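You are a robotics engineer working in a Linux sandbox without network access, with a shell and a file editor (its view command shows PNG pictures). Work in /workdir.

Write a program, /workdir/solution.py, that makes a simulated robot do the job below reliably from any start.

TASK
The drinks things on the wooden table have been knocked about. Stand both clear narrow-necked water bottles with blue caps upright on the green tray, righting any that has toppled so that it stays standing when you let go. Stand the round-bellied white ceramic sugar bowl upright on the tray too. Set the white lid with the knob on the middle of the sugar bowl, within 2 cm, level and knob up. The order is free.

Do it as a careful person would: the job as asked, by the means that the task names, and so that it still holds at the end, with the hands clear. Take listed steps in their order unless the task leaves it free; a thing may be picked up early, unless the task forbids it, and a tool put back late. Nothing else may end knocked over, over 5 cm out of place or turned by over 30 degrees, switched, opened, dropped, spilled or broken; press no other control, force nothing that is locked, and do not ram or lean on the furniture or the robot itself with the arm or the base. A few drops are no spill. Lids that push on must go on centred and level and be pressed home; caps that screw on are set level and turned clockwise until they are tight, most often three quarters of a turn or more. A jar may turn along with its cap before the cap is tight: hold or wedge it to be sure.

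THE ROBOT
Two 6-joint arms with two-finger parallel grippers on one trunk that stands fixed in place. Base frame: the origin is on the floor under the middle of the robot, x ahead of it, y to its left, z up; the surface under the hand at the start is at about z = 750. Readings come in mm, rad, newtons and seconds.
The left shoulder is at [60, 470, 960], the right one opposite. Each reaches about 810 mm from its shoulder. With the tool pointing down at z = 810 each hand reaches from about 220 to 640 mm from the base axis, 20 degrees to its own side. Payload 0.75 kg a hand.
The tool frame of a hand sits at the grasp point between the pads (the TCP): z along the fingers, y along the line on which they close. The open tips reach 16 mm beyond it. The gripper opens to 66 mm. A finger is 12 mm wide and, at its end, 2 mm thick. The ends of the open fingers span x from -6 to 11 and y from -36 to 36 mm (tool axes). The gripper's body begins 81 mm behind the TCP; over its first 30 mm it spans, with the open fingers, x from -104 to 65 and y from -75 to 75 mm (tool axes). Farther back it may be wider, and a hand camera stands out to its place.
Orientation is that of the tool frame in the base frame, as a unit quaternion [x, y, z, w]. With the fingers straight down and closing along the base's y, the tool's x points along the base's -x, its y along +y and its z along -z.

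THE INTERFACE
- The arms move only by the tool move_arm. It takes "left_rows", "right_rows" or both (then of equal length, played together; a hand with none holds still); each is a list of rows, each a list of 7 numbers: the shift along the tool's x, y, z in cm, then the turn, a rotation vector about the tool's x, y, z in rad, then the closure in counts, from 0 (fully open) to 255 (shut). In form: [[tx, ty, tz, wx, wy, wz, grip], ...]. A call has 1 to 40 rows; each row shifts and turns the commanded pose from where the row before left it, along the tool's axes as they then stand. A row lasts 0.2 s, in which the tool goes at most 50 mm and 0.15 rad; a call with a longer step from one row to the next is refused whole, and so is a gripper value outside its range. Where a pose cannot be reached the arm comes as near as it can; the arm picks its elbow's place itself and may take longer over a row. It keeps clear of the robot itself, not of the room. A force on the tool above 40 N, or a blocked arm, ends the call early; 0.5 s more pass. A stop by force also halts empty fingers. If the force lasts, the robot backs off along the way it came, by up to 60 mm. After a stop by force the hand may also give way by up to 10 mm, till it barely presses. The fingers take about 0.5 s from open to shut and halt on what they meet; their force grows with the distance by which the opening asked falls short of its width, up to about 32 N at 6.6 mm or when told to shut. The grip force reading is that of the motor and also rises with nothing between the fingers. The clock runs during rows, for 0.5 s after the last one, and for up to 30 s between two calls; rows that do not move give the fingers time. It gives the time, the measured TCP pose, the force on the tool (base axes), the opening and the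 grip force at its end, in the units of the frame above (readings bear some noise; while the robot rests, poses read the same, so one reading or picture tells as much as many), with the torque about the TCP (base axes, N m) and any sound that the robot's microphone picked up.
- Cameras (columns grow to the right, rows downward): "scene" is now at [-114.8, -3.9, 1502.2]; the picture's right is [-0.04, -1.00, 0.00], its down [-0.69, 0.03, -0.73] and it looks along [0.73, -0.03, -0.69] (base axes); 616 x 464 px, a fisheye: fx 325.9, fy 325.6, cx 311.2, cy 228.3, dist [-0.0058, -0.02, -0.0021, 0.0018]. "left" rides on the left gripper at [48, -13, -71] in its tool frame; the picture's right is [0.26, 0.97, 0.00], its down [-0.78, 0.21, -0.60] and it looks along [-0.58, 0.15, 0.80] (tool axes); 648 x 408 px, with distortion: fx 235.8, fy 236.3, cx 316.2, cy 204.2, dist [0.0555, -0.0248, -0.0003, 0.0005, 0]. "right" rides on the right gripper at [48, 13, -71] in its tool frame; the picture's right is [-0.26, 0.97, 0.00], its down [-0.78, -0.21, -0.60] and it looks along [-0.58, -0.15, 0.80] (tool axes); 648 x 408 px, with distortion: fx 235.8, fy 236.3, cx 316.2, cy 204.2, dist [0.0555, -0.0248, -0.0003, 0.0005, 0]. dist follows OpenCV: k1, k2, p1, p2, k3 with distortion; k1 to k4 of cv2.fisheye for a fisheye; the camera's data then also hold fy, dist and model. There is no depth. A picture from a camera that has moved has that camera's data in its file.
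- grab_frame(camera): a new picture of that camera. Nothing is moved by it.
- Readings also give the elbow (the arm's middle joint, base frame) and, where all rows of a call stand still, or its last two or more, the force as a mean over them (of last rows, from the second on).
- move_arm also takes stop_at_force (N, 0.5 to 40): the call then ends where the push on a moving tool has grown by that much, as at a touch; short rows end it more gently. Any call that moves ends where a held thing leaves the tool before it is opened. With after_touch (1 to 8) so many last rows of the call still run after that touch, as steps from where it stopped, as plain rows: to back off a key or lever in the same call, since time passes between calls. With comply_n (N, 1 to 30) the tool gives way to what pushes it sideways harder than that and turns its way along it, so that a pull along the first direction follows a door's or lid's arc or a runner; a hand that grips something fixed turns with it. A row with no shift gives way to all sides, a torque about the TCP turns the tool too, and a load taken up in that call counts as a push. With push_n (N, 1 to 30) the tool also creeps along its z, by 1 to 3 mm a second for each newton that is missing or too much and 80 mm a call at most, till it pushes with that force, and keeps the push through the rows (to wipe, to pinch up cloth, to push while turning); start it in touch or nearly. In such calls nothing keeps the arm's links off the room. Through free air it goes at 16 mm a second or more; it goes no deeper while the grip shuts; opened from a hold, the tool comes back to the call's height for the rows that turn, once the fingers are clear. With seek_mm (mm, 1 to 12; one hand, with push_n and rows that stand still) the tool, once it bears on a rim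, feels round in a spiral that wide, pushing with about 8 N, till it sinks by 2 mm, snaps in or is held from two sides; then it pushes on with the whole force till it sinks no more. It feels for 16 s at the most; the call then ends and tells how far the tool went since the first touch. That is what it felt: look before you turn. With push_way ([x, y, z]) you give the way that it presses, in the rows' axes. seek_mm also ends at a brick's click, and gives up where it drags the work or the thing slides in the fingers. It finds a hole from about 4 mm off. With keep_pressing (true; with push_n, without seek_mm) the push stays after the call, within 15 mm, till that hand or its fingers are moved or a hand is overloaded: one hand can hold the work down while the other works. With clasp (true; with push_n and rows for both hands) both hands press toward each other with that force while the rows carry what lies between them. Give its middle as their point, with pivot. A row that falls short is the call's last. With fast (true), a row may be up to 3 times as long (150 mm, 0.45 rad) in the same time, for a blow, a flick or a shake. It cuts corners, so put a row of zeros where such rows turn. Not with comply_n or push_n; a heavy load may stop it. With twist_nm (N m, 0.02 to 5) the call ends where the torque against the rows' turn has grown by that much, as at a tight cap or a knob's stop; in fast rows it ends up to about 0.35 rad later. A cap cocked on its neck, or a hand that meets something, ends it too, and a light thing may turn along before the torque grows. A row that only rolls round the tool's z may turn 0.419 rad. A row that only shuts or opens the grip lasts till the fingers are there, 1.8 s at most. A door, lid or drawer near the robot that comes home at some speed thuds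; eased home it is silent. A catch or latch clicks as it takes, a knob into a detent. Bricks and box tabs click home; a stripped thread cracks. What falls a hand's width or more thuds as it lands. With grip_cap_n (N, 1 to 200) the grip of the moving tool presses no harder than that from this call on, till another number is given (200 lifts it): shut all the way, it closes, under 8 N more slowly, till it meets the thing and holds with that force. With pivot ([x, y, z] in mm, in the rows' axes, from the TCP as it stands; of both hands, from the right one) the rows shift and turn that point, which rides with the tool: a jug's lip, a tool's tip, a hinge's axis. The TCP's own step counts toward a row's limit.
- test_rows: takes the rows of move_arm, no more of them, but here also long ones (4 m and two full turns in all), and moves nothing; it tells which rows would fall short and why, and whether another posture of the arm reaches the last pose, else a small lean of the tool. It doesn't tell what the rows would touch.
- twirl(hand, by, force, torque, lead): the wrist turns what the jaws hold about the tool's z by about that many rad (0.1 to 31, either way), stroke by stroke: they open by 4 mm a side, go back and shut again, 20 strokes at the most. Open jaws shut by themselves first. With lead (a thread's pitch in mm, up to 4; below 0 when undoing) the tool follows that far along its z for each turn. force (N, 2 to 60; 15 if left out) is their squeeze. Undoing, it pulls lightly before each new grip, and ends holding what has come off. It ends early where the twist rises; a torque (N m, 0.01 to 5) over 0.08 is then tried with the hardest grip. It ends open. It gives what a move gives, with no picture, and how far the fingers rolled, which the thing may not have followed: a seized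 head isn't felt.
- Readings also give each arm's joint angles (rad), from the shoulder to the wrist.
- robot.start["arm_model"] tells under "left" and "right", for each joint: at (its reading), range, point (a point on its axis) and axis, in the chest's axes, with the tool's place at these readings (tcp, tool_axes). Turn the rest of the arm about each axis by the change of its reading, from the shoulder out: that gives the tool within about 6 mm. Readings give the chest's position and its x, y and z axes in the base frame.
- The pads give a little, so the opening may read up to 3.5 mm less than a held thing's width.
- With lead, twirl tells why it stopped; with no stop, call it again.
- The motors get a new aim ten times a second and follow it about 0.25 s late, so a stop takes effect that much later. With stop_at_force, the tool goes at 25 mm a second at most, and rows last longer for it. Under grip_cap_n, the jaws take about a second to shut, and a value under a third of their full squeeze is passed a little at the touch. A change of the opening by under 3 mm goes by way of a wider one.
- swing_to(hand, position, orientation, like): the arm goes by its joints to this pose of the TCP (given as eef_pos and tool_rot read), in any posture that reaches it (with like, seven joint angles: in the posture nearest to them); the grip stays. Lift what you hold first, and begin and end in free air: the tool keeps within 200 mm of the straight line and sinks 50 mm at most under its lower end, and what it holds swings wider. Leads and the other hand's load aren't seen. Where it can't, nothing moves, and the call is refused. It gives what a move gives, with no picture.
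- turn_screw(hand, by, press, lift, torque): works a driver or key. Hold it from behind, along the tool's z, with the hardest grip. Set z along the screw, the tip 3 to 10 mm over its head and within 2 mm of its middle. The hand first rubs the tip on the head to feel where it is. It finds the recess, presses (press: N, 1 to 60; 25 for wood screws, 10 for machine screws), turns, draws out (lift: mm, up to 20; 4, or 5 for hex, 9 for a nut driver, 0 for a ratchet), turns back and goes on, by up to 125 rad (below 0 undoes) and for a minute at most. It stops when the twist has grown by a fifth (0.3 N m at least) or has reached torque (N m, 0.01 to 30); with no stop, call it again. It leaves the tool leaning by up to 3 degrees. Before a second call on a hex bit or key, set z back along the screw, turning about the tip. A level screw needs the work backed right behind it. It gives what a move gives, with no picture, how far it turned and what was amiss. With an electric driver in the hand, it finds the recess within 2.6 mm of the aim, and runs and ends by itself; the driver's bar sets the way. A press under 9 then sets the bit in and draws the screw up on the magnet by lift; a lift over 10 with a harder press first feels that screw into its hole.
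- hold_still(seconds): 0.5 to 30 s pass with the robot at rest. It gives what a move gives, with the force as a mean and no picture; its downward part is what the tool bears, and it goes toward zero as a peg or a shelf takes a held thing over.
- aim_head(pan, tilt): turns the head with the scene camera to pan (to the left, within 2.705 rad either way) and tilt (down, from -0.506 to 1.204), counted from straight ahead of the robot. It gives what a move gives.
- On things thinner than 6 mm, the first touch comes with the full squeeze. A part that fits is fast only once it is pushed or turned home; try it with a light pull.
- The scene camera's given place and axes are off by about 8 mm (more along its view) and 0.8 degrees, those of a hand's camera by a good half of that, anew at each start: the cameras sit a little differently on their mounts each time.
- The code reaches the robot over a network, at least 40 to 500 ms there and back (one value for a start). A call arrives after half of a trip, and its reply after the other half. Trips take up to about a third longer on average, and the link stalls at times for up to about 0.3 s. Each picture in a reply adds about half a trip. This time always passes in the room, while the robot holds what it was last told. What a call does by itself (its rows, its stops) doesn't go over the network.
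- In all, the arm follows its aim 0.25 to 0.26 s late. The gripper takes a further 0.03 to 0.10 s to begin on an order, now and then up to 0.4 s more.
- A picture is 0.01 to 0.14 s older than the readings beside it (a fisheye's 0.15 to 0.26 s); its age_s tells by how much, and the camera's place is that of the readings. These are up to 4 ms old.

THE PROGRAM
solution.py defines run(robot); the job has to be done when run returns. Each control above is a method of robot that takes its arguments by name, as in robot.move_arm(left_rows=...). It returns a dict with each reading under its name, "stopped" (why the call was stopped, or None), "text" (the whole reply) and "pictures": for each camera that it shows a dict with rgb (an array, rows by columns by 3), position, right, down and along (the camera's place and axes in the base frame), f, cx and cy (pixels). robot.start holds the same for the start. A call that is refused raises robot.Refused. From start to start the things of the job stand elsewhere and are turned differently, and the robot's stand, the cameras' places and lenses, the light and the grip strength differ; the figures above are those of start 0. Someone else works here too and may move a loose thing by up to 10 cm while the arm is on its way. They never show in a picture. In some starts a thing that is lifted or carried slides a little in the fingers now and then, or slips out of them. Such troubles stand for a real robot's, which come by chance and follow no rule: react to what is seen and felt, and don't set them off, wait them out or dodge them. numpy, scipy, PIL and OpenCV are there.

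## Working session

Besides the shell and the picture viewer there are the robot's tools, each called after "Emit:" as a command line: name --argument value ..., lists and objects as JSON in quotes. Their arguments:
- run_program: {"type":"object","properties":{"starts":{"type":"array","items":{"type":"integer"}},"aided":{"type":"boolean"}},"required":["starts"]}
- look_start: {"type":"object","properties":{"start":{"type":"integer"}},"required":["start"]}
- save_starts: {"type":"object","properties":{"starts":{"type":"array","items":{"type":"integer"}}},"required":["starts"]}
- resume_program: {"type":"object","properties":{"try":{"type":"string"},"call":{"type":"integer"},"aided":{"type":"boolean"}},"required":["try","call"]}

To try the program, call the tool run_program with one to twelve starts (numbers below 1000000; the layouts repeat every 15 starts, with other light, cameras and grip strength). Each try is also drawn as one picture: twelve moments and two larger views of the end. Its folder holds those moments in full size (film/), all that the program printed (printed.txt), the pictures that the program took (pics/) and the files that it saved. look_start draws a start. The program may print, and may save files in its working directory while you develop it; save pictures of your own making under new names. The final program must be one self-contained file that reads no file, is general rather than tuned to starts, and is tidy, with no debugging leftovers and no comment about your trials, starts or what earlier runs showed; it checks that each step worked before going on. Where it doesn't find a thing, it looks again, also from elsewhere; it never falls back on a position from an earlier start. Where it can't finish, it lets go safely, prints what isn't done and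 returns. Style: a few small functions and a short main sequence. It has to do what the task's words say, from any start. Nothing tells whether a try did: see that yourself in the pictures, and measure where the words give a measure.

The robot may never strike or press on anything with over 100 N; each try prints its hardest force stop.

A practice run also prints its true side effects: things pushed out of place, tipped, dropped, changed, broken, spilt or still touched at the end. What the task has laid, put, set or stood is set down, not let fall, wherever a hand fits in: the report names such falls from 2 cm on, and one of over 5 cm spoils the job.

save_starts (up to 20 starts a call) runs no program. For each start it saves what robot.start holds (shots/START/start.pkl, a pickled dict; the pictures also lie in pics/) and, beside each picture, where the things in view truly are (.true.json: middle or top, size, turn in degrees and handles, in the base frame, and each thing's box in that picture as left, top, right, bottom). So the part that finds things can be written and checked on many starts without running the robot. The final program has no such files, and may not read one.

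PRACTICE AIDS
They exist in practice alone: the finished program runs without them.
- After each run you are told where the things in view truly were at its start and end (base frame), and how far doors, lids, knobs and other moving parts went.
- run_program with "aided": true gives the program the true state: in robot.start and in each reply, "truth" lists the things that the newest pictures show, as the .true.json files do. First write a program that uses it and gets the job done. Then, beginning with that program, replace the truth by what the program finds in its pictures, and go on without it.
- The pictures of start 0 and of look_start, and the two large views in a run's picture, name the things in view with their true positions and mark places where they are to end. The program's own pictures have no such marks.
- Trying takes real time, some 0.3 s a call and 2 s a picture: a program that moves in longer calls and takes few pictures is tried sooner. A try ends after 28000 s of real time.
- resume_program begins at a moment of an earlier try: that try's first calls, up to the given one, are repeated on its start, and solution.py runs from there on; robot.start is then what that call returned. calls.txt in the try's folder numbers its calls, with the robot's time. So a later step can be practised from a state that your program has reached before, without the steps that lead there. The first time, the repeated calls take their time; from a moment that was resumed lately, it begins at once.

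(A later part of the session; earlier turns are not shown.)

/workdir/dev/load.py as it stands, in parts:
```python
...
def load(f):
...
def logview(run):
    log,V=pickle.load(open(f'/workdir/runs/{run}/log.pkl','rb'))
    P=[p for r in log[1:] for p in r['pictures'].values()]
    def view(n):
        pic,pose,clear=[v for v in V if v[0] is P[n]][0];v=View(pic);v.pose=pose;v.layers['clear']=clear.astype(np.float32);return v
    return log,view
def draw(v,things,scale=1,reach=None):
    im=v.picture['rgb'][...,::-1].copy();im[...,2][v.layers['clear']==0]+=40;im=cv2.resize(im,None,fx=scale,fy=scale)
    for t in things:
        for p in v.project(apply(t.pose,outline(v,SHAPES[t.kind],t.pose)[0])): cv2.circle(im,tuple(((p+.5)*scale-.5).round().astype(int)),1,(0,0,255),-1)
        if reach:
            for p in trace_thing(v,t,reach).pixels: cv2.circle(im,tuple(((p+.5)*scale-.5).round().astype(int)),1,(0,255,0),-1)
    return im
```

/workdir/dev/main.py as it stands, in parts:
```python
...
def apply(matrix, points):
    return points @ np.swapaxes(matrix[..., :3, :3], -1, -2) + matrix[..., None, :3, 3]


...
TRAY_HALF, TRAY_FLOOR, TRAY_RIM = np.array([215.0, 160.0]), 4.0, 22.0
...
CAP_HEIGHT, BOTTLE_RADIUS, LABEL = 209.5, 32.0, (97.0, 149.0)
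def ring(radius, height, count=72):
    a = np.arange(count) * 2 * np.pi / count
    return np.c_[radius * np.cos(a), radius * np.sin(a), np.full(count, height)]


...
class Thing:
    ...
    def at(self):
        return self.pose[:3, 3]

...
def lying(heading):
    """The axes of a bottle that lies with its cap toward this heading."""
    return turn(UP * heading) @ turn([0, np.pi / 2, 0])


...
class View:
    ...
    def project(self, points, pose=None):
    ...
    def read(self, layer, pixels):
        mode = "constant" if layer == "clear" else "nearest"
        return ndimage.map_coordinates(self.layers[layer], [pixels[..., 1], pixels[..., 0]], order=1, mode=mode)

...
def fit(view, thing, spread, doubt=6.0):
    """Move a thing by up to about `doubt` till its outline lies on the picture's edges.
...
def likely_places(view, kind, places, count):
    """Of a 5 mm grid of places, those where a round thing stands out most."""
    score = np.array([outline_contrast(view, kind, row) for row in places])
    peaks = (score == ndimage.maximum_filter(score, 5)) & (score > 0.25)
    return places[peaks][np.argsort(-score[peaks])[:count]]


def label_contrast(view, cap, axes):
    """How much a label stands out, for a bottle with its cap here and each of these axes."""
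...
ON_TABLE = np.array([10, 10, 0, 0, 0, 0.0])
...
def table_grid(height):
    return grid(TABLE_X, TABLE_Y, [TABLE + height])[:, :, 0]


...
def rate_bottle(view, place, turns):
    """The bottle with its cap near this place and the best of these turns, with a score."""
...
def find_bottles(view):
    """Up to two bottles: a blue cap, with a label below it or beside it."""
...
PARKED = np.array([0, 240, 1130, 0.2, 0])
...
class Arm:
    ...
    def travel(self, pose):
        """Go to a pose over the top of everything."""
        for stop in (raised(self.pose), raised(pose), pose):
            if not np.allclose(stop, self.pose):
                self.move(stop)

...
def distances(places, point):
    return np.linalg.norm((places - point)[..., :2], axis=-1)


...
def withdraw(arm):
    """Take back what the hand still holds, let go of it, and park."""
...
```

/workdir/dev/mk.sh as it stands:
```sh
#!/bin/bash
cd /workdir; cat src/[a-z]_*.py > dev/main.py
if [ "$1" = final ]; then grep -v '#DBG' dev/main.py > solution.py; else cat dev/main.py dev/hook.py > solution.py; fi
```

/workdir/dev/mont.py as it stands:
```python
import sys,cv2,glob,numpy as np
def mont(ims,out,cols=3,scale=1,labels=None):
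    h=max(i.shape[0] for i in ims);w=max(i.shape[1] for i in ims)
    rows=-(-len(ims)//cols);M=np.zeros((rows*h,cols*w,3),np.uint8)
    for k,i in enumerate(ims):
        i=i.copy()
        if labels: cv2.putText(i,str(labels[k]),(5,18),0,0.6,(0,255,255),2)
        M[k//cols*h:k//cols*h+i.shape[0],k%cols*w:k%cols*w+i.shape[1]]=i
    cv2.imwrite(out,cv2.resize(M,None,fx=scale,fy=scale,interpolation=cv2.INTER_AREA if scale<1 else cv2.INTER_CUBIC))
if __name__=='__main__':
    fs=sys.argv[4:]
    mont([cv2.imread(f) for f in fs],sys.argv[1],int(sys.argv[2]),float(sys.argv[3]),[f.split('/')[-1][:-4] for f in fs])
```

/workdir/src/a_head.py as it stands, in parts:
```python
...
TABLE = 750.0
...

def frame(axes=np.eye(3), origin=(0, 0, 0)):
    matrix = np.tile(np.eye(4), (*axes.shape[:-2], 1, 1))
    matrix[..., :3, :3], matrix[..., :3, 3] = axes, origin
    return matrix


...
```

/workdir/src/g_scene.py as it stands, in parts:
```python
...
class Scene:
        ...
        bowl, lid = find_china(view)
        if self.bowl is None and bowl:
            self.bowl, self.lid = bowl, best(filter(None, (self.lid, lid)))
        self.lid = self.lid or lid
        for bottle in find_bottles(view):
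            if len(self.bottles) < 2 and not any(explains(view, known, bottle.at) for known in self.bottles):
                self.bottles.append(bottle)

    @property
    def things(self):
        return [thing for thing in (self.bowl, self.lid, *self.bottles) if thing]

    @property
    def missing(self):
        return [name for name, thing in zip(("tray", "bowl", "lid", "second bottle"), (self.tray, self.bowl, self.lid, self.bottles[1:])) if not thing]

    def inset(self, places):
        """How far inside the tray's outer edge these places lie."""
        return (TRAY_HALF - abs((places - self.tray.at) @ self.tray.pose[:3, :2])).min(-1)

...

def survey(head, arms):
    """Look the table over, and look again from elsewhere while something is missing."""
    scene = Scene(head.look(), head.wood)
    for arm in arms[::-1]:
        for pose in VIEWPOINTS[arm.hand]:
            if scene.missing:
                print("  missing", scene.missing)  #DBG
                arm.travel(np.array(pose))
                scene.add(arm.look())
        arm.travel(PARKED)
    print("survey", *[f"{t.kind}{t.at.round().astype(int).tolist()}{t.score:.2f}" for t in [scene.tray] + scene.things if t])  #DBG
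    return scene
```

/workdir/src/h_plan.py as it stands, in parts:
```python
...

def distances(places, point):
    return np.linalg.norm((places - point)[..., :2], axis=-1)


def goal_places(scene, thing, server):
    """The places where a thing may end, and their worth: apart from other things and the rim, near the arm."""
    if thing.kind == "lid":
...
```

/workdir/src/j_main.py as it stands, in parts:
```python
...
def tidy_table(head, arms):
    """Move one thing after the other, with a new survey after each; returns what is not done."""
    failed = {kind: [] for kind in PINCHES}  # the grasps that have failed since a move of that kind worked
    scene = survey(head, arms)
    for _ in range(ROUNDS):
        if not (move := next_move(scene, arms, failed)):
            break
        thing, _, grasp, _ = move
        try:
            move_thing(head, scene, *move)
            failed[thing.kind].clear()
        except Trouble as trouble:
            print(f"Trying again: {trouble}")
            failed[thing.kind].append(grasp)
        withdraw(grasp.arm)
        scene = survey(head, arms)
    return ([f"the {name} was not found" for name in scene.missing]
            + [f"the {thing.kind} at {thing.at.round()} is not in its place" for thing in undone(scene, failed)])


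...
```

Emit:
run_program --starts '[0,1,2,3,4,5]' --aided true

```text
start 0: the program ran to its end; ended at 971 s after 571 calls; force stops 0; side effects: none; picture: runs/018_start0/film.png
truly, at the start (base frame, mm): water bottle middle [340.0, -50.0, 782.0], turned 1.0 degrees; canteen tray top [702.0, 209.0, 754.0], turned 96.0 degrees; water bottle middle [314.0, -265.0, 856.0], turned 145.0 degrees; sugar bowl middle [409.0, 275.0, 782.0], turned -71.0 degrees; sugar bowl lid middle [351.0, 98.0, 768.0], turned -90.0 degrees; lid middle [314.0, -265.0, 960.0], turned 145.0 degrees; lid middle [343.0, -153.0, 782.0], turned 1.0 degrees; cup lid middle [478.0, -190.0, 765.0], turned -68.0 degrees; cup lid middle [478.0, -190.0, 759.0], turned 75.0 degrees; cup lid middle [481.0, -252.0, 782.0], turned -161.0 degrees; cup lid middle [567.0, -216.0, 771.0], turned -166.0 degrees; cup lid middle [478.0, -285.0, 759.0], turned 123.0 degrees; cup lid middle [609.0, -133.0, 765.0], turned -143.0 degrees; cup lid middle [609.0, -133.0, 759.0], turned 141.0 degrees; paper cup middle [270.0, 540.0, 805.0], turned -110.0 degrees; cup lid middle [582.0, -274.0, 799.0], turned -157.0 degrees
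truly, at the end (base frame, mm): water bottle middle [640.0, 174.0, 860.0], turned 101.0 degrees; canteen tray top [702.0, 209.0, 754.0], turned 96.0 degrees; water bottle middle [767.0, 343.0, 860.0], turned -11.0 degrees; sugar bowl middle [644.0, 314.0, 786.0], turned -50.0 degrees; sugar bowl lid middle [643.0, 314.0, 830.0], turned -60.0 degrees; paper cup middle [270.0, 540.0, 805.0], turned -110.0 degrees; small basket lid middle [500.0, 746.0, 1036.0], turned -88.0 degrees; small lidded basket middle [500.0, 746.0, 992.0], turned -88.0 degrees; medium basket lid middle [500.0, 738.0, 948.0], turned -94.0 degrees; cup lid middle [478.0, -485.0, 765.0], turned -110.0 degrees; paper cup middle [250.0, 700.0, 805.0], turned -90.0 degrees; cup lid middle [478.0, -485.0, 759.0], turned -83.0 degrees; cup lid middle [507.0, -578.0, 782.0], turned -75.0 degrees; medium lidded basket middle [500.0, 738.0, 898.0], turned -94.0 degrees; near box clip middle [624.0, 602.0, 911.0], turned to -0.0 degrees (shut 0.0, open 100.0); cup lid middle [560.0, -510.0, 801.0], turned -154.0 degrees
truly, parts that move: near box clip turns from 0 (shut) to 100 (open) degrees: -0 at the start, -0 to -0 on the way, -0 at the end
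moves|['bowll', 'lidl', 'lidl', 'bottr', 'bottl', 'bottr', 'bottl', 'bottl', 'bottl']|STOP left [ -0.9 472.1 810.5   0.5   0. ] 378.0 t: stopped in row 2 (left hand): the held |Trying again: the lid is not in the left hand|Drop (209, 'bottle', 4, 10) [561. 180. 789.]|Trying again: dropped|STOP left [  -0.6  349.8 1081.     1.3   -0. ] 236.0 t: out of reach|STOP left [  -0.6  351.3 1087.3    1.3   -0. ] 241.0 t: out of reach

start 1: the program ran to its end; ended at 914 s after 447 calls; force stops 0; side effects: water bottle tipped; water bottle was dropped, not set down; picture: runs/018_start1/film.png
truly, at the start (base frame, mm): water bottle middle [340.0, -50.0, 782.0], turned 1.0 degrees; canteen tray top [582.0, 230.0, 754.0], turned 90.0 degrees; water bottle middle [281.0, -176.0, 856.0], turned 42.0 degrees; sugar bowl middle [308.0, 323.0, 782.0], turned 153.0 degrees; sugar bowl lid middle [351.0, 98.0, 768.0], turned -90.0 degrees; lid middle [281.0, -176.0, 960.0], turned 42.0 degrees; lid middle [343.0, -153.0, 782.0], turned 1.0 degrees; paper cup middle [270.0, 540.0, 805.0], turned -110.0 degrees; small basket lid middle [500.0, 746.0, 1036.0], turned -88.0 degrees; near box clip middle [624.0, 602.0, 911.0], turned to -0.0 degrees (shut 0.0, open 100.0); small lidded basket middle [500.0, 746.0, 992.0], turned -88.0 degrees; medium basket lid middle [500.0, 738.0, 948.0], turned -94.0 degrees; cup lid middle [478.0, -190.0, 765.0], turned -68.0 degrees; cup lid middle [478.0, -190.0, 759.0], turned 75.0 degrees; medium lidded basket middle [500.0, 738.0, 898.0], turned -94.0 degrees; cup lid middle [481.0, -252.0, 782.0], turned -161.0 degrees
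truly, at the end (base frame, mm): water bottle middle [658.0, 350.0, 860.0], turned 118.0 degrees; canteen tray top [582.0, 230.0, 754.0], turned 90.0 degrees; water bottle middle [299.0, 212.0, 782.0], turned 90.0 degrees; sugar bowl middle [521.0, 349.0, 786.0], turned 155.0 degrees; sugar bowl lid middle [521.0, 349.0, 830.0], turned -57.0 degrees; paper cup middle [270.0, 540.0, 805.0], turned -110.0 degrees; small basket lid middle [500.0, 746.0, 1036.0], turned -88.0 degrees; small lidded basket middle [500.0, 746.0, 992.0], turned -88.0 degrees; medium basket lid middle [500.0, 738.0, 948.0], turned -94.0 degrees; cup lid middle [478.0, -485.0, 765.0], turned -110.0 degrees; cup lid middle [478.0, -485.0, 759.0], turned -83.0 degrees; paper cup middle [250.0, 700.0, 805.0], turned -90.0 degrees; cup lid middle [507.0, -578.0, 782.0], turned -75.0 degrees; medium lidded basket middle [500.0, 738.0, 898.0], turned -94.0 degrees; cup lid middle [560.0, -510.0, 801.0], turned -154.0 degrees; near box clip middle [624.0, 602.0, 911.0], turned to -0.0 degrees (shut 0.0, open 100.0)
truly, parts that move: near box clip turns from 0 (shut) to 100 (open) degrees: -0 at the start, -0 to -0 on the way, -0 at the end
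moves|['bowll', 'bowll', 'lidl', 'bottr', 'bottl', 'bottr', 'bottl']|Trying again: the bowl is not where it was|Drop (230, 'bottle', 4, -15) [411. 209. 789.]|Trying again: dropped|Not done: the bottle at [199. 211. 782.] is not in its place

start 2: the program ran to its end; ended at 880 s after 469 calls; force stops 0; side effects: none; picture: runs/018_start2/film.png
truly, at the start (base frame, mm): water bottle middle [340.0, -100.0, 782.0], turned 1.0 degrees; canteen tray top [656.0, 150.0, 754.0], turned 97.0 degrees; water bottle middle [284.0, -326.0, 856.0], turned 179.0 degrees; sugar bowl middle [353.0, 312.0, 782.0], turned 93.0 degrees; sugar bowl lid middle [351.0, 48.0, 768.0], turned -90.0 degrees; lid middle [284.0, -326.0, 960.0], turned 179.0 degrees; lid middle [343.0, -203.0, 782.0], turned 1.0 degrees; paper cup middle [270.0, 490.0, 805.0], turned -110.0 degrees; cup lid middle [478.0, -240.0, 765.0], turned -68.0 degrees; cup lid middle [478.0, -240.0, 759.0], turned 75.0 degrees; cup lid middle [481.0, -302.0, 782.0], turned -161.0 degrees; cup lid middle [478.0, -335.0, 759.0], turned 123.0 degrees
truly, at the end (base frame, mm): water bottle middle [599.0, 137.0, 860.0], turned 91.0 degrees; canteen tray top [656.0, 150.0, 754.0], turned 97.0 degrees; water bottle middle [710.0, 282.0, 860.0], turned -101.0 degrees; sugar bowl middle [581.0, 263.0, 786.0], turned 100.0 degrees; sugar bowl lid middle [581.0, 262.0, 830.0], turned -58.0 degrees; small basket lid middle [500.0, 696.0, 1036.0], turned -88.0 degrees; paper cup middle [270.0, 490.0, 805.0], turned -110.0 degrees; small lidded basket middle [500.0, 696.0, 992.0], turned -88.0 degrees; medium basket lid middle [500.0, 688.0, 948.0], turned -94.0 degrees; paper cup middle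 [250.0, 650.0, 805.0], turned -90.0 degrees; medium lidded basket middle [500.0, 688.0, 898.0], turned -94.0 degrees; near box clip middle [624.0, 552.0, 911.0], turned to -0.0 degrees (shut 0.0, open 100.0); large basket lid middle [500.0, 680.0, 849.0], turned -87.0 degrees; cup lid middle [478.0, -535.0, 765.0], turned -110.0 degrees; cup lid middle [478.0, -535.0, 759.0], turned -83.0 degrees; cup lid middle [481.0, -302.0, 782.0], turned -161.0 degrees
truly, parts that move: near box clip turns from 0 (shut) to 100 (open) degrees: -0 at the start, -0 to -0 on the way, -0 at the end
moves|['bowll', 'lidl', 'bottr', 'bottl', 'bottr', 'bottr', 'bottl']|Drop (150, 'bottle', 5, None) [299.  59. 774.]|Trying again: dropped

start 3: the program ran to its end; ended at 815 s after 404 calls; force stops 0; side effects: water bottle was dropped, not set down; picture: runs/018_start3/film.png
truly, at the start (base frame, mm): water bottle middle [340.0, -100.0, 782.0], turned 1.0 degrees; canteen tray top [679.0, 165.0, 754.0], turned 14.0 degrees; water bottle middle [241.0, -334.0, 856.0], turned -161.0 degrees; sugar bowl middle [280.0, 215.0, 782.0], turned 166.0 degrees; sugar bowl lid middle [351.0, 48.0, 768.0], turned -90.0 degrees; lid middle [343.0, -203.0, 782.0], turned 1.0 degrees; lid middle [241.0, -334.0, 960.0], turned -161.0 degrees; cup lid middle [478.0, -240.0, 765.0], turned -68.0 degrees; cup lid middle [478.0, -240.0, 759.0], turned 75.0 degrees; cup lid middle [481.0, -302.0, 782.0], turned -161.0 degrees; cup lid middle [609.0, -183.0, 765.0], turned -143.0 degrees; paper cup middle [270.0, 490.0, 805.0], turned -110.0 degrees; cup lid middle [609.0, -183.0, 759.0], turned 141.0 degrees; cup lid middle [567.0, -266.0, 771.0], turned -166.0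 degrees; cup lid middle [478.0, -335.0, 759.0], turned 123.0 degrees; cup lid middle [582.0, -324.0, 799.0], turned -157.0 degrees
truly, at the end (base frame, mm): water bottle middle [620.0, 117.0, 786.0], turned 103.0 degrees; canteen tray top [679.0, 165.0, 754.0], turned 14.0 degrees; water bottle middle [699.0, 235.0, 860.0], turned -97.0 degrees; sugar bowl middle [554.0, 191.0, 786.0], turned -174.0 degrees; sugar bowl lid middle [555.0, 191.0, 830.0], turned -67.0 degrees; small basket lid middle [500.0, 696.0, 1036.0], turned -88.0 degrees; small lidded basket middle [500.0, 696.0, 992.0], turned -88.0 degrees; paper cup middle [270.0, 490.0, 805.0], turned -110.0 degrees; medium basket lid middle [500.0, 688.0, 948.0], turned -94.0 degrees; paper cup middle [250.0, 650.0, 805.0], turned -90.0 degrees; medium lidded basket middle [500.0, 688.0, 898.0], turned -94.0 degrees; near box clip middle [624.0, 552.0, 911.0], turned to -0.0 degrees (shut 0.0, open 100.0); large basket lid middle [500.0, 680.0, 849.0], turned -87.0 degrees; cup lid middle [478.0, -535.0, 765.0], turned -110.0 degrees; cup lid middle [478.0, -535.0, 759.0], turned -83.0 degrees; cup lid middle [560.0, -560.0, 801.0], turned -154.0 degrees
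truly, parts that move: near box clip turns from 0 (shut) to 100 (open) degrees: -0 at the start, -0 to -0 on the way, -0 at the end
moves|['bowll', 'lidl', 'bottr', 'bottl', 'bottr', 'bottl']|Drop (165, 'bottle', 6, 10) [489.  80. 789.]|Trying again: dropped|Not done: the second bottle was not found

start 4: the program ran to its end; ended at 556 s after 234 calls; force stops 0; side effects: none; picture: runs/018_start4/film.png
truly, at the start (base frame, mm): water bottle middle [340.0, 0.0, 782.0], turned 1.0 degrees; canteen tray top [576.0, 266.0, 754.0], turned -88.0 degrees; water bottle middle [235.0, -287.0, 856.0], turned 144.0 degrees; sugar bowl middle [316.0, 372.0, 782.0], turned -84.0 degrees; sugar bowl lid middle [351.0, 148.0, 768.0], turned -90.0 degrees; lid middle [343.0, -103.0, 782.0], turned 1.0 degrees; cup lid middle [478.0, -140.0, 765.0], turned -68.0 degrees; cup lid middle [478.0, -140.0, 759.0], turned 75.0 degrees; cup lid middle [481.0, -202.0, 782.0], turned -161.0 degrees; paper cup middle [270.0, 590.0, 805.0], turned -110.0 degrees; near box clip middle [624.0, 652.0, 911.0], turned to -0.0 degrees (shut 0.0, open 100.0); small basket lid middle [500.0, 796.0, 1036.0], turned -88.0 degrees; cup lid middle [478.0, -235.0, 759.0], turned 123.0 degrees; cup lid middle [567.0, -166.0, 771.0], turned -166.0 degrees; cup lid middle [609.0, -83.0, 765.0], turned -143.0 degrees; small lidded basket middle [500.0, 796.0, 992.0], turned -88.0 degrees
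truly, at the end (base frame, mm): water bottle middle [441.0, 26.0, 781.0], turned -111.0 degrees; canteen tray top [576.0, 267.0, 754.0], turned -88.0 degrees; water bottle middle [612.0, 387.0, 860.0], turned -140.0 degrees; sugar bowl middle [439.0, 388.0, 797.0], turned -78.0 degrees; sugar bowl lid middle [351.0, 148.0, 768.0], turned -90.0 degrees; paper cup middle [270.0, 590.0, 805.0], turned -110.0 degrees; lid middle [612.0, 387.0, 964.0], turned -140.0 degrees; small basket lid middle [500.0, 796.0, 1036.0], turned -88.0 degrees; cup lid middle [478.0, -435.0, 765.0], turned -110.0 degrees; cup lid middle [507.0, -528.0, 782.0], turned -75.0 degrees; cup lid middle [478.0, -435.0, 759.0], turned -83.0 degrees; small lidded basket middle [500.0, 796.0, 992.0], turned -88.0 degrees; cup lid middle [478.0, -551.0, 759.0], turned -41.0 degrees; cup lid middle [560.0, -460.0, 801.0], turned -154.0 degrees; medium basket lid middle [500.0, 788.0, 948.0], turned -94.0 degrees; near box clip middle [624.0, 652.0, 911.0], turned to -0.0 degrees (shut 0.0, open 100.0)
truly, parts that move: near box clip turns from 0 (shut) to 100 (open) degrees: -0 at the start, -0 to -0 on the way, -0 at the end
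moves|['bowll', 'bottr', 'bottl']|Drop (266, 'bowl', 1, 10) [419. 391. 789.]|Trying again: dropped|Not done: the bowl at [443. 395. 750.] is not in its place|Not done: the bottle at [531.  -7. 782.] is not in its place

start 5: the program ran to its end; ended at 1046 s after 477 calls; force stops 0; side effects: none; picture: runs/018_start5/film.png
truly, at the start (base frame, mm): water bottle middle [340.0, -100.0, 782.0], turned 1.0 degrees; canteen tray top [608.0, 179.0, 754.0], turned -86.0 degrees; water bottle middle [331.0, -347.0, 856.0], turned -164.0 degrees; sugar bowl middle [276.0, 264.0, 782.0], turned -23.0 degrees; sugar bowl lid middle [351.0, 48.0, 768.0], turned -90.0 degrees; lid middle [343.0, -203.0, 782.0], turned 1.0 degrees; lid middle [331.0, -347.0, 960.0], turned -165.0 degrees; cup lid middle [478.0, -240.0, 765.0], turned -68.0 degrees; cup lid middle [478.0, -240.0, 759.0], turned 75.0 degrees; paper cup middle [270.0, 490.0, 805.0], turned -110.0 degrees; cup lid middle [481.0, -302.0, 782.0], turned -161.0 degrees; cup lid middle [567.0, -266.0, 771.0], turned -166.0 degrees; cup lid middle [609.0, -183.0, 765.0], turned -143.0 degrees; cup lid middle [478.0, -335.0, 759.0], turned 123.0 degrees; cup lid middle [609.0, -183.0, 759.0], turned 141.0 degrees; near box clip middle [624.0, 552.0, 911.0], turned to -0.0 degrees (shut 0.0, open 100.0)
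truly, at the end (base frame, mm): water bottle middle [602.0, 174.0, 860.0], turned 76.0 degrees; canteen tray top [608.0, 179.0, 754.0], turned -86.0 degrees; water bottle middle [664.0, 302.0, 860.0], turned -78.0 degrees; sugar bowl middle [526.0, 296.0, 786.0], turned -5.0 degrees; sugar bowl lid middle [485.0, 195.0, 781.0], turned -73.0 degrees; small basket lid middle [500.0, 696.0, 1036.0], turned -88.0 degrees; paper cup middle [270.0, 490.0, 805.0], turned -110.0 degrees; small lidded basket middle [500.0, 696.0, 992.0], turned -88.0 degrees; medium basket lid middle [500.0, 688.0, 948.0], turned -94.0 degrees; paper cup middle [250.0, 650.0, 805.0], turned -90.0 degrees; medium lidded basket middle [500.0, 688.0, 898.0], turned -94.0 degrees; cup lid middle [478.0, -535.0, 765.0], turned -110.0 degrees; cup lid middle [478.0, -535.0, 759.0], turned -83.0 degrees; near box clip middle [624.0, 552.0, 911.0], turned to -0.0 degrees (shut 0.0, open 100.0); large basket lid middle [500.0, 680.0, 849.0], turned -87.0 degrees; cup lid middle [481.0, -302.0, 782.0], turned -161.0 degrees
truly, parts that move: near box clip turns from 0 (shut) to 100 (open) degrees: -0 at the start, -0 to -0 on the way, -0 at the end
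moves|['bowll', 'lidl', 'bottr', 'bottl', 'bottr', 'bottl']|Drop (179, 'lid', 2, 10) [458. 194. 789.]|Trying again: dropped|STOP right [   1.   473.3 1105.6    1.2    0. ] 355.0 rt: out of reach|Not done: the lid at [495. 191. 750.] is not in its place
```

```bash
cd /workdir && dev/mk.sh; ls -la runs/018_start4 | head; cut -c1-170 runs/018_start4/out.txt | grep -v "carry\|see "; for s in 1 3 5; do echo; tail -12 runs/018_start$s/out.txt | cut -c1-170 | grep -v "carry\|see \|missing"; done
```

```text
total 42256
drwxr-xr-x  4 agent agent     4096 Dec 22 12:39 .
drwxr-xr-x 59 agent agent     4096 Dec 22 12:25 ..
-rw-r--r--  1 agent agent     4844 Jan  1  1970 calls.txt
drwxr-xr-x  2 agent agent     4096 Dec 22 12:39 film
-rw-r--r--  1 agent agent  1425213 Jan  1  1970 film.png
-rw-r--r--  1 agent agent 41750491 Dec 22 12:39 log.pkl
-rw-r--r--  1 agent agent     4362 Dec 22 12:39 out.txt
drwxr-xr-x  2 agent agent     4096 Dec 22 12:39 pics
-rw-r--r--  1 agent agent      219 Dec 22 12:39 printed.txt
calib [[1.0, -0.1, 1.0, -1.6, 0.5, 3.7], [0.6, 0.2, 0.3, 0.3, -0.9, 2.7]] [97, 99, 95, 98, 98, 96, 95]
survey tray[570, 270, 750]0.75 bowl[312, 372, 750]0.92 lid[348, 150, 750]0.78 bottle[235, -283, 959]0.96 bottle[342, -100, 782]0.92
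move bowl left pitch 0.35 side 1 to [500. 390. 754.]
  gripped 4.7 err [-0.   1.   0.2]
  path: lift 22.0 unreachable 0 n 20
Drop (266, 'bowl', 1, 10) [419. 391. 789.]
Trying again: dropped
    released [2.5 1.8 1.4]
survey tray[569, 271, 750]0.72 bowl[443, 394, 750]0.64 lid[443, 394, 808]inf bottle[235, -284, 959]0.94 bottle[342, -100, 782]0.91
move bottle right pitch 0.8 side 0 to [270. -90. 750.]
  gripped 29.7 err [-0.1 -0.7 -0.9]
  path: lift 10.0 unreachable 0 n 22
  tray [0.  0.3 0. ] 0.71 0.7089946371236937
    down [ 0.8  1.6  2.   1.8  3.3  7.9 11.4] [-0.6  4.3 11.4]
    released [-0.6  0.7  0.3]
  missing ['second bottle']
  missing ['second bottle']
  missing ['second bottle']
  missing ['second bottle']
  missing ['second bottle']
  missing ['second bottle']
survey tray[569, 270, 750]0.70 bowl[443, 394, 750]0.64 lid[443, 394, 808]inf bottle[280, -84, 959]0.95
move bottle left pitch 0.8 side 0 to [580. 390. 754.]
  gripped 30.0 err [0.2 0.9 0.4]
  path: lift 22.0 unreachable 0 n 61
  tray [ 0.4  0.1 -0. ] 0.63 0.6491942781250429
    down [ 2.7  2.5  1.4  1.3  5.2  9.8 12.9] [ 0.3  4.7 12.9]
    released [0.2 0.4 0.4]
survey tray[570, 268, 750]0.63 bowl[443, 395, 750]0.66 lid[443, 395, 808]inf bottle[609, 390, 959]0.94 bottle[531, -7, 782]0.34
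Not done: the bowl at [443. 395. 750.] is not in its place
Not done: the bottle at [531.  -7. 782.] is not in its place

  tray [ 0.2 -0.1  0. ] 0.79 0.775623244060509
    down [ 3.4  2.9  1.5  2.9  6.1  9.7 13.6] [-0.2  2.7 13.6]
    released [0.6 0.4 0.4]
survey tray[577, 228, 750]0.79 bowl[524, 349, 750]0.99 lid[524, 349, 808]inf bottle[657, 348, 959]0.92 bottle[199, 211, 782]0.54
Not done: the bottle at [199. 211. 782.] is not in its place

Drop (165, 'bottle', 6, 10) [489.  80. 789.]
Trying again: dropped
    released [1.  2.7 8.7]
survey tray[675, 157, 750]0.71 bowl[556, 185, 750]1.00 lid[556, 185, 808]inf bottle[697, 227, 960]0.95
Not done: the second bottle was not found

  tray [-0.2  0.5  0. ] 0.68 0.6859200736874272
    down [ 1.1  1.7  1.1  1.2  5.1  9.9 12.4] [ 2.1  4.1 12.4]
    released [-0.9  0.7  0.7]
survey tray[602, 172, 750]0.69 bowl[526, 289, 750]1.07 lid[495, 191, 750]0.56 bottle[600, 167, 959]0.99 bottle[662, 293, 959]0.85
Not done: the lid at [495. 191. 750.] is not in its place
```

View /workdir/runs/018_start4/film.png

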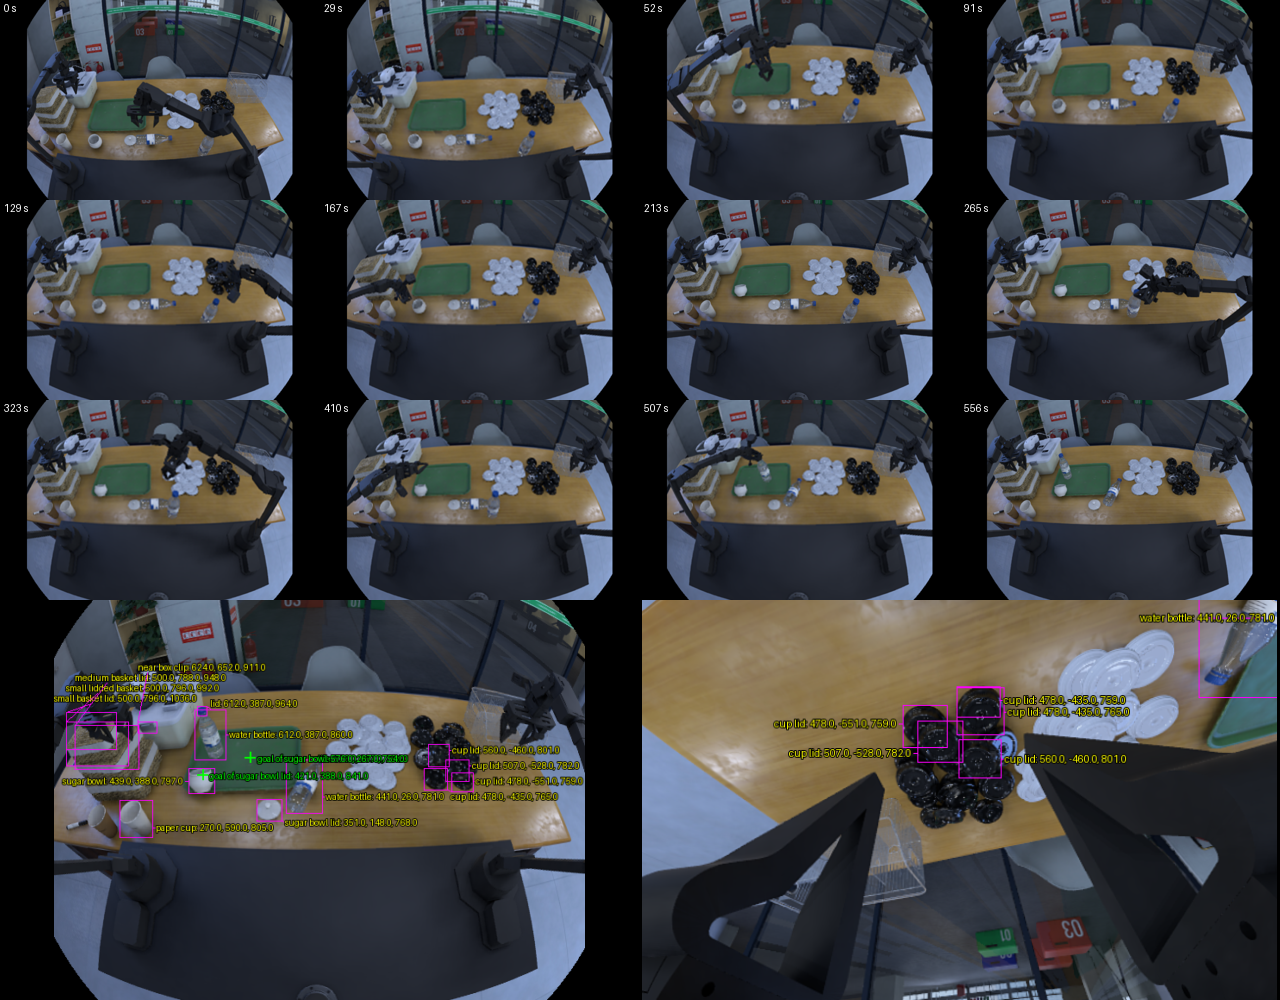

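```bash
cd /workdir && cat > dev/t_miss.py <<'E'
from load import *
run=sys.argv[1];cap=np.array(eval(sys.argv[2]),float)
log,view=logview(run)
P=[h for r in log[1:] for h in r['pictures']]
# last block of six hand views after a head view
n=max(i for i in range(1,len(P)-6) if P[i:i+7]==['scene']+['right']*3+['left']*3)
ims=[]
headings = np.array([lying(h) for h in np.radians(range(0, 360, 2))])
for k in range(n,n+7):
    v=view(k);L=likely_places(v,'bottle',table_grid(BOTTLE_RADIUS),8)
    b=rate_bottle(v,cap,headings);c=label_contrast(v,b.at,headings[:,:,2]).max()
    print(k,P[k],'cand',distances(L,cap).min().round() if len(L) else None,'rated',b.at,round(b.score,2),'fit',round(fit(v,b,ON_TABLE).score,2),'label',c.round(),'beside',np.percentile(v.read("white", v.project(b.at + ring(25, 0))), 85).round(),'blue',np.median(v.read("blue", v.project(apply(b.pose, ring(8, -3))))).round(),[(x.at.round().tolist(),round(x.score,2)) for x in find_bottles(v)])
    ims.append(draw(v,[b])[:408])
mont(ims,'v/a.png',3,.7)
E
python dev/t_miss.py 018_start4 "[342,-100,782]"
```

```text
20 scene cand 79.0 rated [343.6 -93.4 782. ] 0.0 fit 0.25 label 96.0 beside 106.0 blue -17.0 [([280.0, -84.0, 959.0], np.float64(0.95))]
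21 right cand 2.0 rated [337.  -99.5 782. ] 0.24 fit 0.42 label 61.0 beside 107.0 blue 80.0 []
22 right cand 5.0 rated [ 339.3 -100.6  782. ] 0.4 fit 0.41 label 102.0 beside 73.0 blue 109.0 [([280.0, -83.0, 959.0], np.float64(0.9))]
23 right cand 10.0 rated [342.6 -92.4 782. ] 0.29 fit 0.41 label 86.0 beside 96.0 blue 91.0 [([282.0, -82.0, 959.0], np.float64(0.92))]
24 left cand 139.0 rated [ 342. -100.  782.] 0.0 fit 0.0 label 57.0 beside 25.0 blue -3.0 []
25 left cand 6.0 rated [ 341.7 -101.5  782. ] 0.1 fit 0.7 label 116.0 beside 109.0 blue 11.0 []
26 left cand 138.0 rated [ 341.3 -102.1  782. ] 0.28 fit 0.54 label 109.0 beside 87.0 blue 26.0 [([271.0, -426.0, 782.0], np.float64(0.43))]
```

View /workdir/v/a.png

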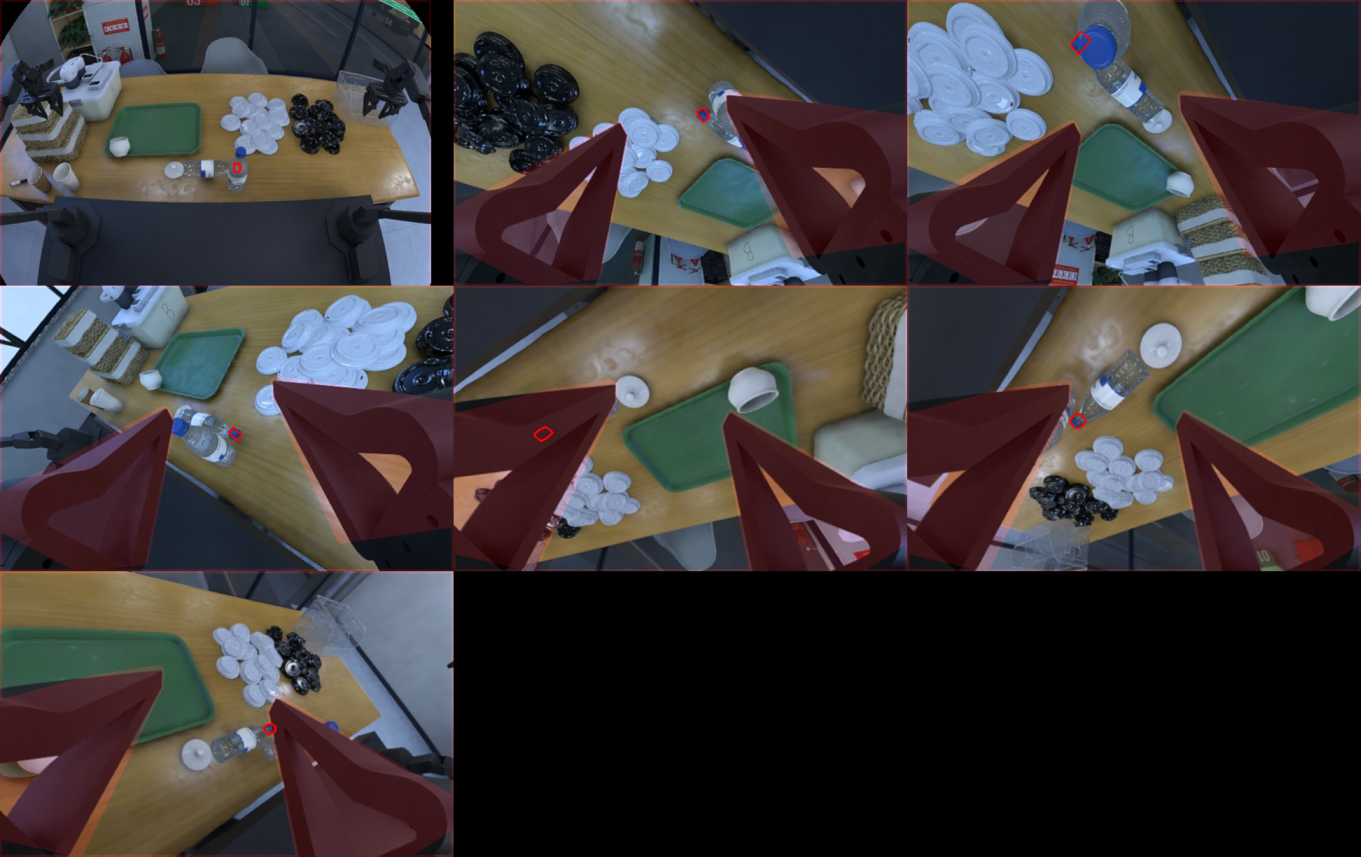

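```bash
cd /workdir && python - <<'E'
import pickle
log,V=pickle.load(open('/workdir/runs/018_start3/log.pkl','rb'))
print([t for r in log[-40:] for t in r.get('truth',[]) if t['name'] in('lid','water bottle') and t['centre'][2]<800][-3:])
E
python dev/t_miss.py 018_start3 "[720,140,782]"
```

```text
[{'name': 'water bottle', 'centre': [620.0, 117.0, 786.0], 'size': [64.0, 64.0, 213.0], 'yaw': 103.0, 'tilt': 90, 'foot_top_z': [744.0, 828.0]}, {'name': 'water bottle', 'centre': [620.0, 117.0, 786.0], 'size': [64.0, 64.0, 213.0], 'yaw': 103.0, 'tilt': 90, 'foot_top_z': [744.0, 828.0]}, {'name': 'water bottle', 'centre': [620.0, 117.0, 786.0], 'size': [64.0, 64.0, 213.0], 'yaw': 103.0, 'tilt': 90, 'foot_top_z': [744.0, 828.0]}]
53 scene cand 164.0 rated [720.3 134.1 782. ] 0.2 fit 0.41 label 103.0 beside 58.0 blue 19.0 [([697.0, 227.0, 960.0], np.float64(0.95))]
54 right cand 10.0 rated [722.5 136.7 782. ] 0.18 fit 0.45 label 96.0 beside 63.0 blue 16.0 [([703.0, 234.0, 960.0], np.float64(0.94))]
55 right cand 111.0 rated [721.6 135.8 782. ] 0.06 fit 0.43 label 102.0 beside 58.0 blue 5.0 [([704.0, 233.0, 960.0], np.float64(0.93))]
56 right cand 11.0 rated [723.9 138.7 782. ] 0.21 fit 0.48 label 92.0 beside 55.0 blue 17.0 []
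57 left cand 14.0 rated [720.3 131.2 782. ] 0.09 fit 0.48 label 66.0 beside 59.0 blue 9.0 [([700.0, 227.0, 960.0], np.float64(0.91))]
58 left cand 227.0 rated [720. 140. 782.] 0.0 fit 0.0 label 21.0 beside 46.0 blue -11.0 []
59 left cand 11.0 rated [719.9 130.8 782. ] 0.17 fit 0.5 label 65.0 beside 60.0 blue 17.0 []
```

View /workdir/v/a.png

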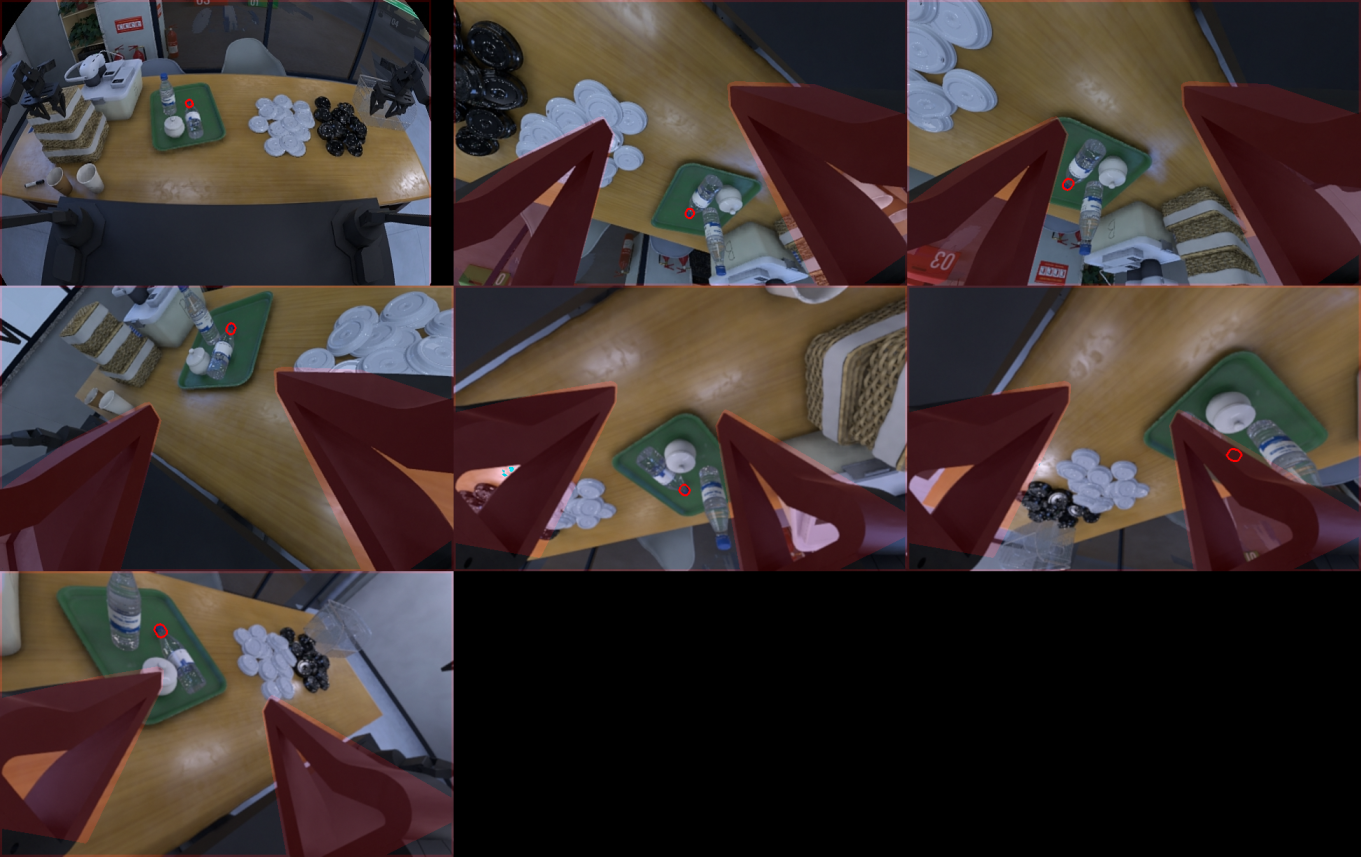

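```bash
cd /workdir && python - <<'E'
import sys; sys.path.insert(0,'dev'); from sub import *
sub('g_scene.py','''    @property
    def things(self):
''','''    def recall(self, things):
        """Take these things to be where they were, if they have stayed hidden."""
        for thing in things:
            if thing.kind != "bottle":
                setattr(self, thing.kind, getattr(self, thing.kind) or thing)
            elif len(self.bottles) < 2 and all(distances(thing.at, found.at) > 30 for found in self.bottles):
                self.bottles.append(thing)

    def perch(self):
        """A bowl or lid that seems to lie in the tray's rim leans on it."""
        for thing in filter(None, (self.bowl, self.lid) if self.tray else ()):
            if -15 < self.inset(thing.at) < 50:
                thing.at[2] = max(thing.at[2], TABLE + TRAY_RIM / 2)

    @property
    def things(self):
''')
sub('g_scene.py','def survey(head, arms):','def survey(head, arms, unmoved=()):')
sub('g_scene.py','''        arm.travel(PARKED)
    print("survey"''','''        arm.travel(PARKED)
    scene.recall(unmoved)
    scene.perch()
    print("survey"''')
sub('j_main.py','''        withdraw(grasp.arm)
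        scene = survey(head, arms)
''','''        withdraw(grasp.arm)
        scene = survey(head, arms, [other for other in (scene.tray, *scene.things) if other is not thing])
''')
sub('h_plan.py','''def distances(places, point):
    return np.linalg.norm((places - point)[..., :2], axis=-1)


''','')
sub('a_head.py','''def frame(''','''def distances(places, point):
    """Distances as seen from above."""
    return np.linalg.norm((places - point)[..., :2], axis=-1)


def frame(''')
E
dev/mk.sh; python - <<'E'
import pickle
log,V=pickle.load(open('/workdir/runs/018_start5/log.pkl','rb'))
print([(i,list(r['pictures'])) for i,r in enumerate(log) if i>100 and i<190 and r['pictures'] and 'scene' in r['pictures']])
print([t for t in log[-1]['truth'] if 'bowl' in t['name']])
E
sed -n '135,165p' runs/018_start5/calls.txt | cut -c1-90 | grep -v move_arm
```

```text
[(105, ['scene']), (149, ['scene']), (185, ['scene'])]
[{'name': 'sugar bowl', 'centre': [526.0, 296.0, 786.0], 'size': [89.0, 89.0, 65.0], 'yaw': -5.0, 'tilt': 0, 'foot_top_z': [754.0, 819.0]}, {'name': 'sugar bowl lid', 'centre': [485.0, 195.0, 781.0], 'size': [78.0, 78.0, 36.0], 'yaw': -73.0, 'tilt': 17, 'foot_top_z': [750.0, 811.0], 'handles': [[489.0, 195.0, 794.0]]}]
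148 309.2 s aim_head
149 309.2 s grab_frame
155 324.1 s grab_frame
158 327.6 s grab_frame
162 331.9 s grab_frame
```

Emit:
resume_program --try "018_start5" --call 147 --aided true

```text
start 5: the program ran to its end; ended at 891 s after 324 calls; force stops 0; side effects: none; picture: runs/019_start5/film.png
truly, at the start (base frame, mm): water bottle middle [340.0, -100.0, 782.0], turned 1.0 degrees; canteen tray top [608.0, 179.0, 754.0], turned -86.0 degrees; water bottle middle [331.0, -347.0, 856.0], turned -164.0 degrees; sugar bowl middle [276.0, 264.0, 782.0], turned -23.0 degrees; sugar bowl lid middle [351.0, 48.0, 768.0], turned -90.0 degrees; lid middle [343.0, -203.0, 782.0], turned 1.0 degrees; lid middle [331.0, -347.0, 960.0], turned -165.0 degrees; cup lid middle [478.0, -240.0, 765.0], turned -68.0 degrees; cup lid middle [478.0, -240.0, 759.0], turned 75.0 degrees; paper cup middle [270.0, 490.0, 805.0], turned -110.0 degrees; cup lid middle [481.0, -302.0, 782.0], turned -161.0 degrees; cup lid middle [567.0, -266.0, 771.0], turned -166.0 degrees; cup lid middle [609.0, -183.0, 765.0], turned -143.0 degrees; cup lid middle [478.0, -335.0, 759.0], turned 123.0 degrees; cup lid middle [609.0, -183.0, 759.0], turned 141.0 degrees; near box clip middle [624.0, 552.0, 911.0], turned to -0.0 degrees (shut 0.0, open 100.0)
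truly, at the end (base frame, mm): water bottle middle [552.0, 150.0, 860.0], turned 68.0 degrees; canteen tray top [608.0, 179.0, 754.0], turned -86.0 degrees; water bottle middle [661.0, 302.0, 860.0], turned -80.0 degrees; sugar bowl middle [527.0, 294.0, 786.0], turned -3.0 degrees; sugar bowl lid middle [527.0, 293.0, 830.0], turned -67.0 degrees; small basket lid middle [500.0, 696.0, 1036.0], turned -88.0 degrees; paper cup middle [270.0, 490.0, 805.0], turned -110.0 degrees; small lidded basket middle [500.0, 696.0, 992.0], turned -88.0 degrees; medium basket lid middle [500.0, 688.0, 948.0], turned -94.0 degrees; paper cup middle [250.0, 650.0, 805.0], turned -90.0 degrees; medium lidded basket middle [500.0, 688.0, 898.0], turned -94.0 degrees; near box clip middle [624.0, 552.0, 911.0], turned to -0.0 degrees (shut 0.0, open 100.0); large basket lid middle [500.0, 680.0, 849.0], turned -87.0 degrees; cup lid middle [478.0, -535.0, 765.0], turned -110.0 degrees; cup lid middle [478.0, -535.0, 759.0], turned -83.0 degrees; cup lid middle [481.0, -302.0, 782.0], turned -161.0 degrees
truly, parts that move: near box clip turns from 0 (shut) to 100 (open) degrees: -0 at the start, -0 to -0 on the way, -0 at the end
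moves|['lidl', 'bottr', 'bottl', 'bottr', 'bottl']|STOP right [  0.9 624.8 926.2   1.    0.8] 462.0 rt: out of reach|STOP right [   1.   473.5 1096.5    1.2    0. ] 350.0 rt: out of reach|STOP right [   0.7  414.1 1103.6    0.9    0. ] 365.0 rt: out of reach
```

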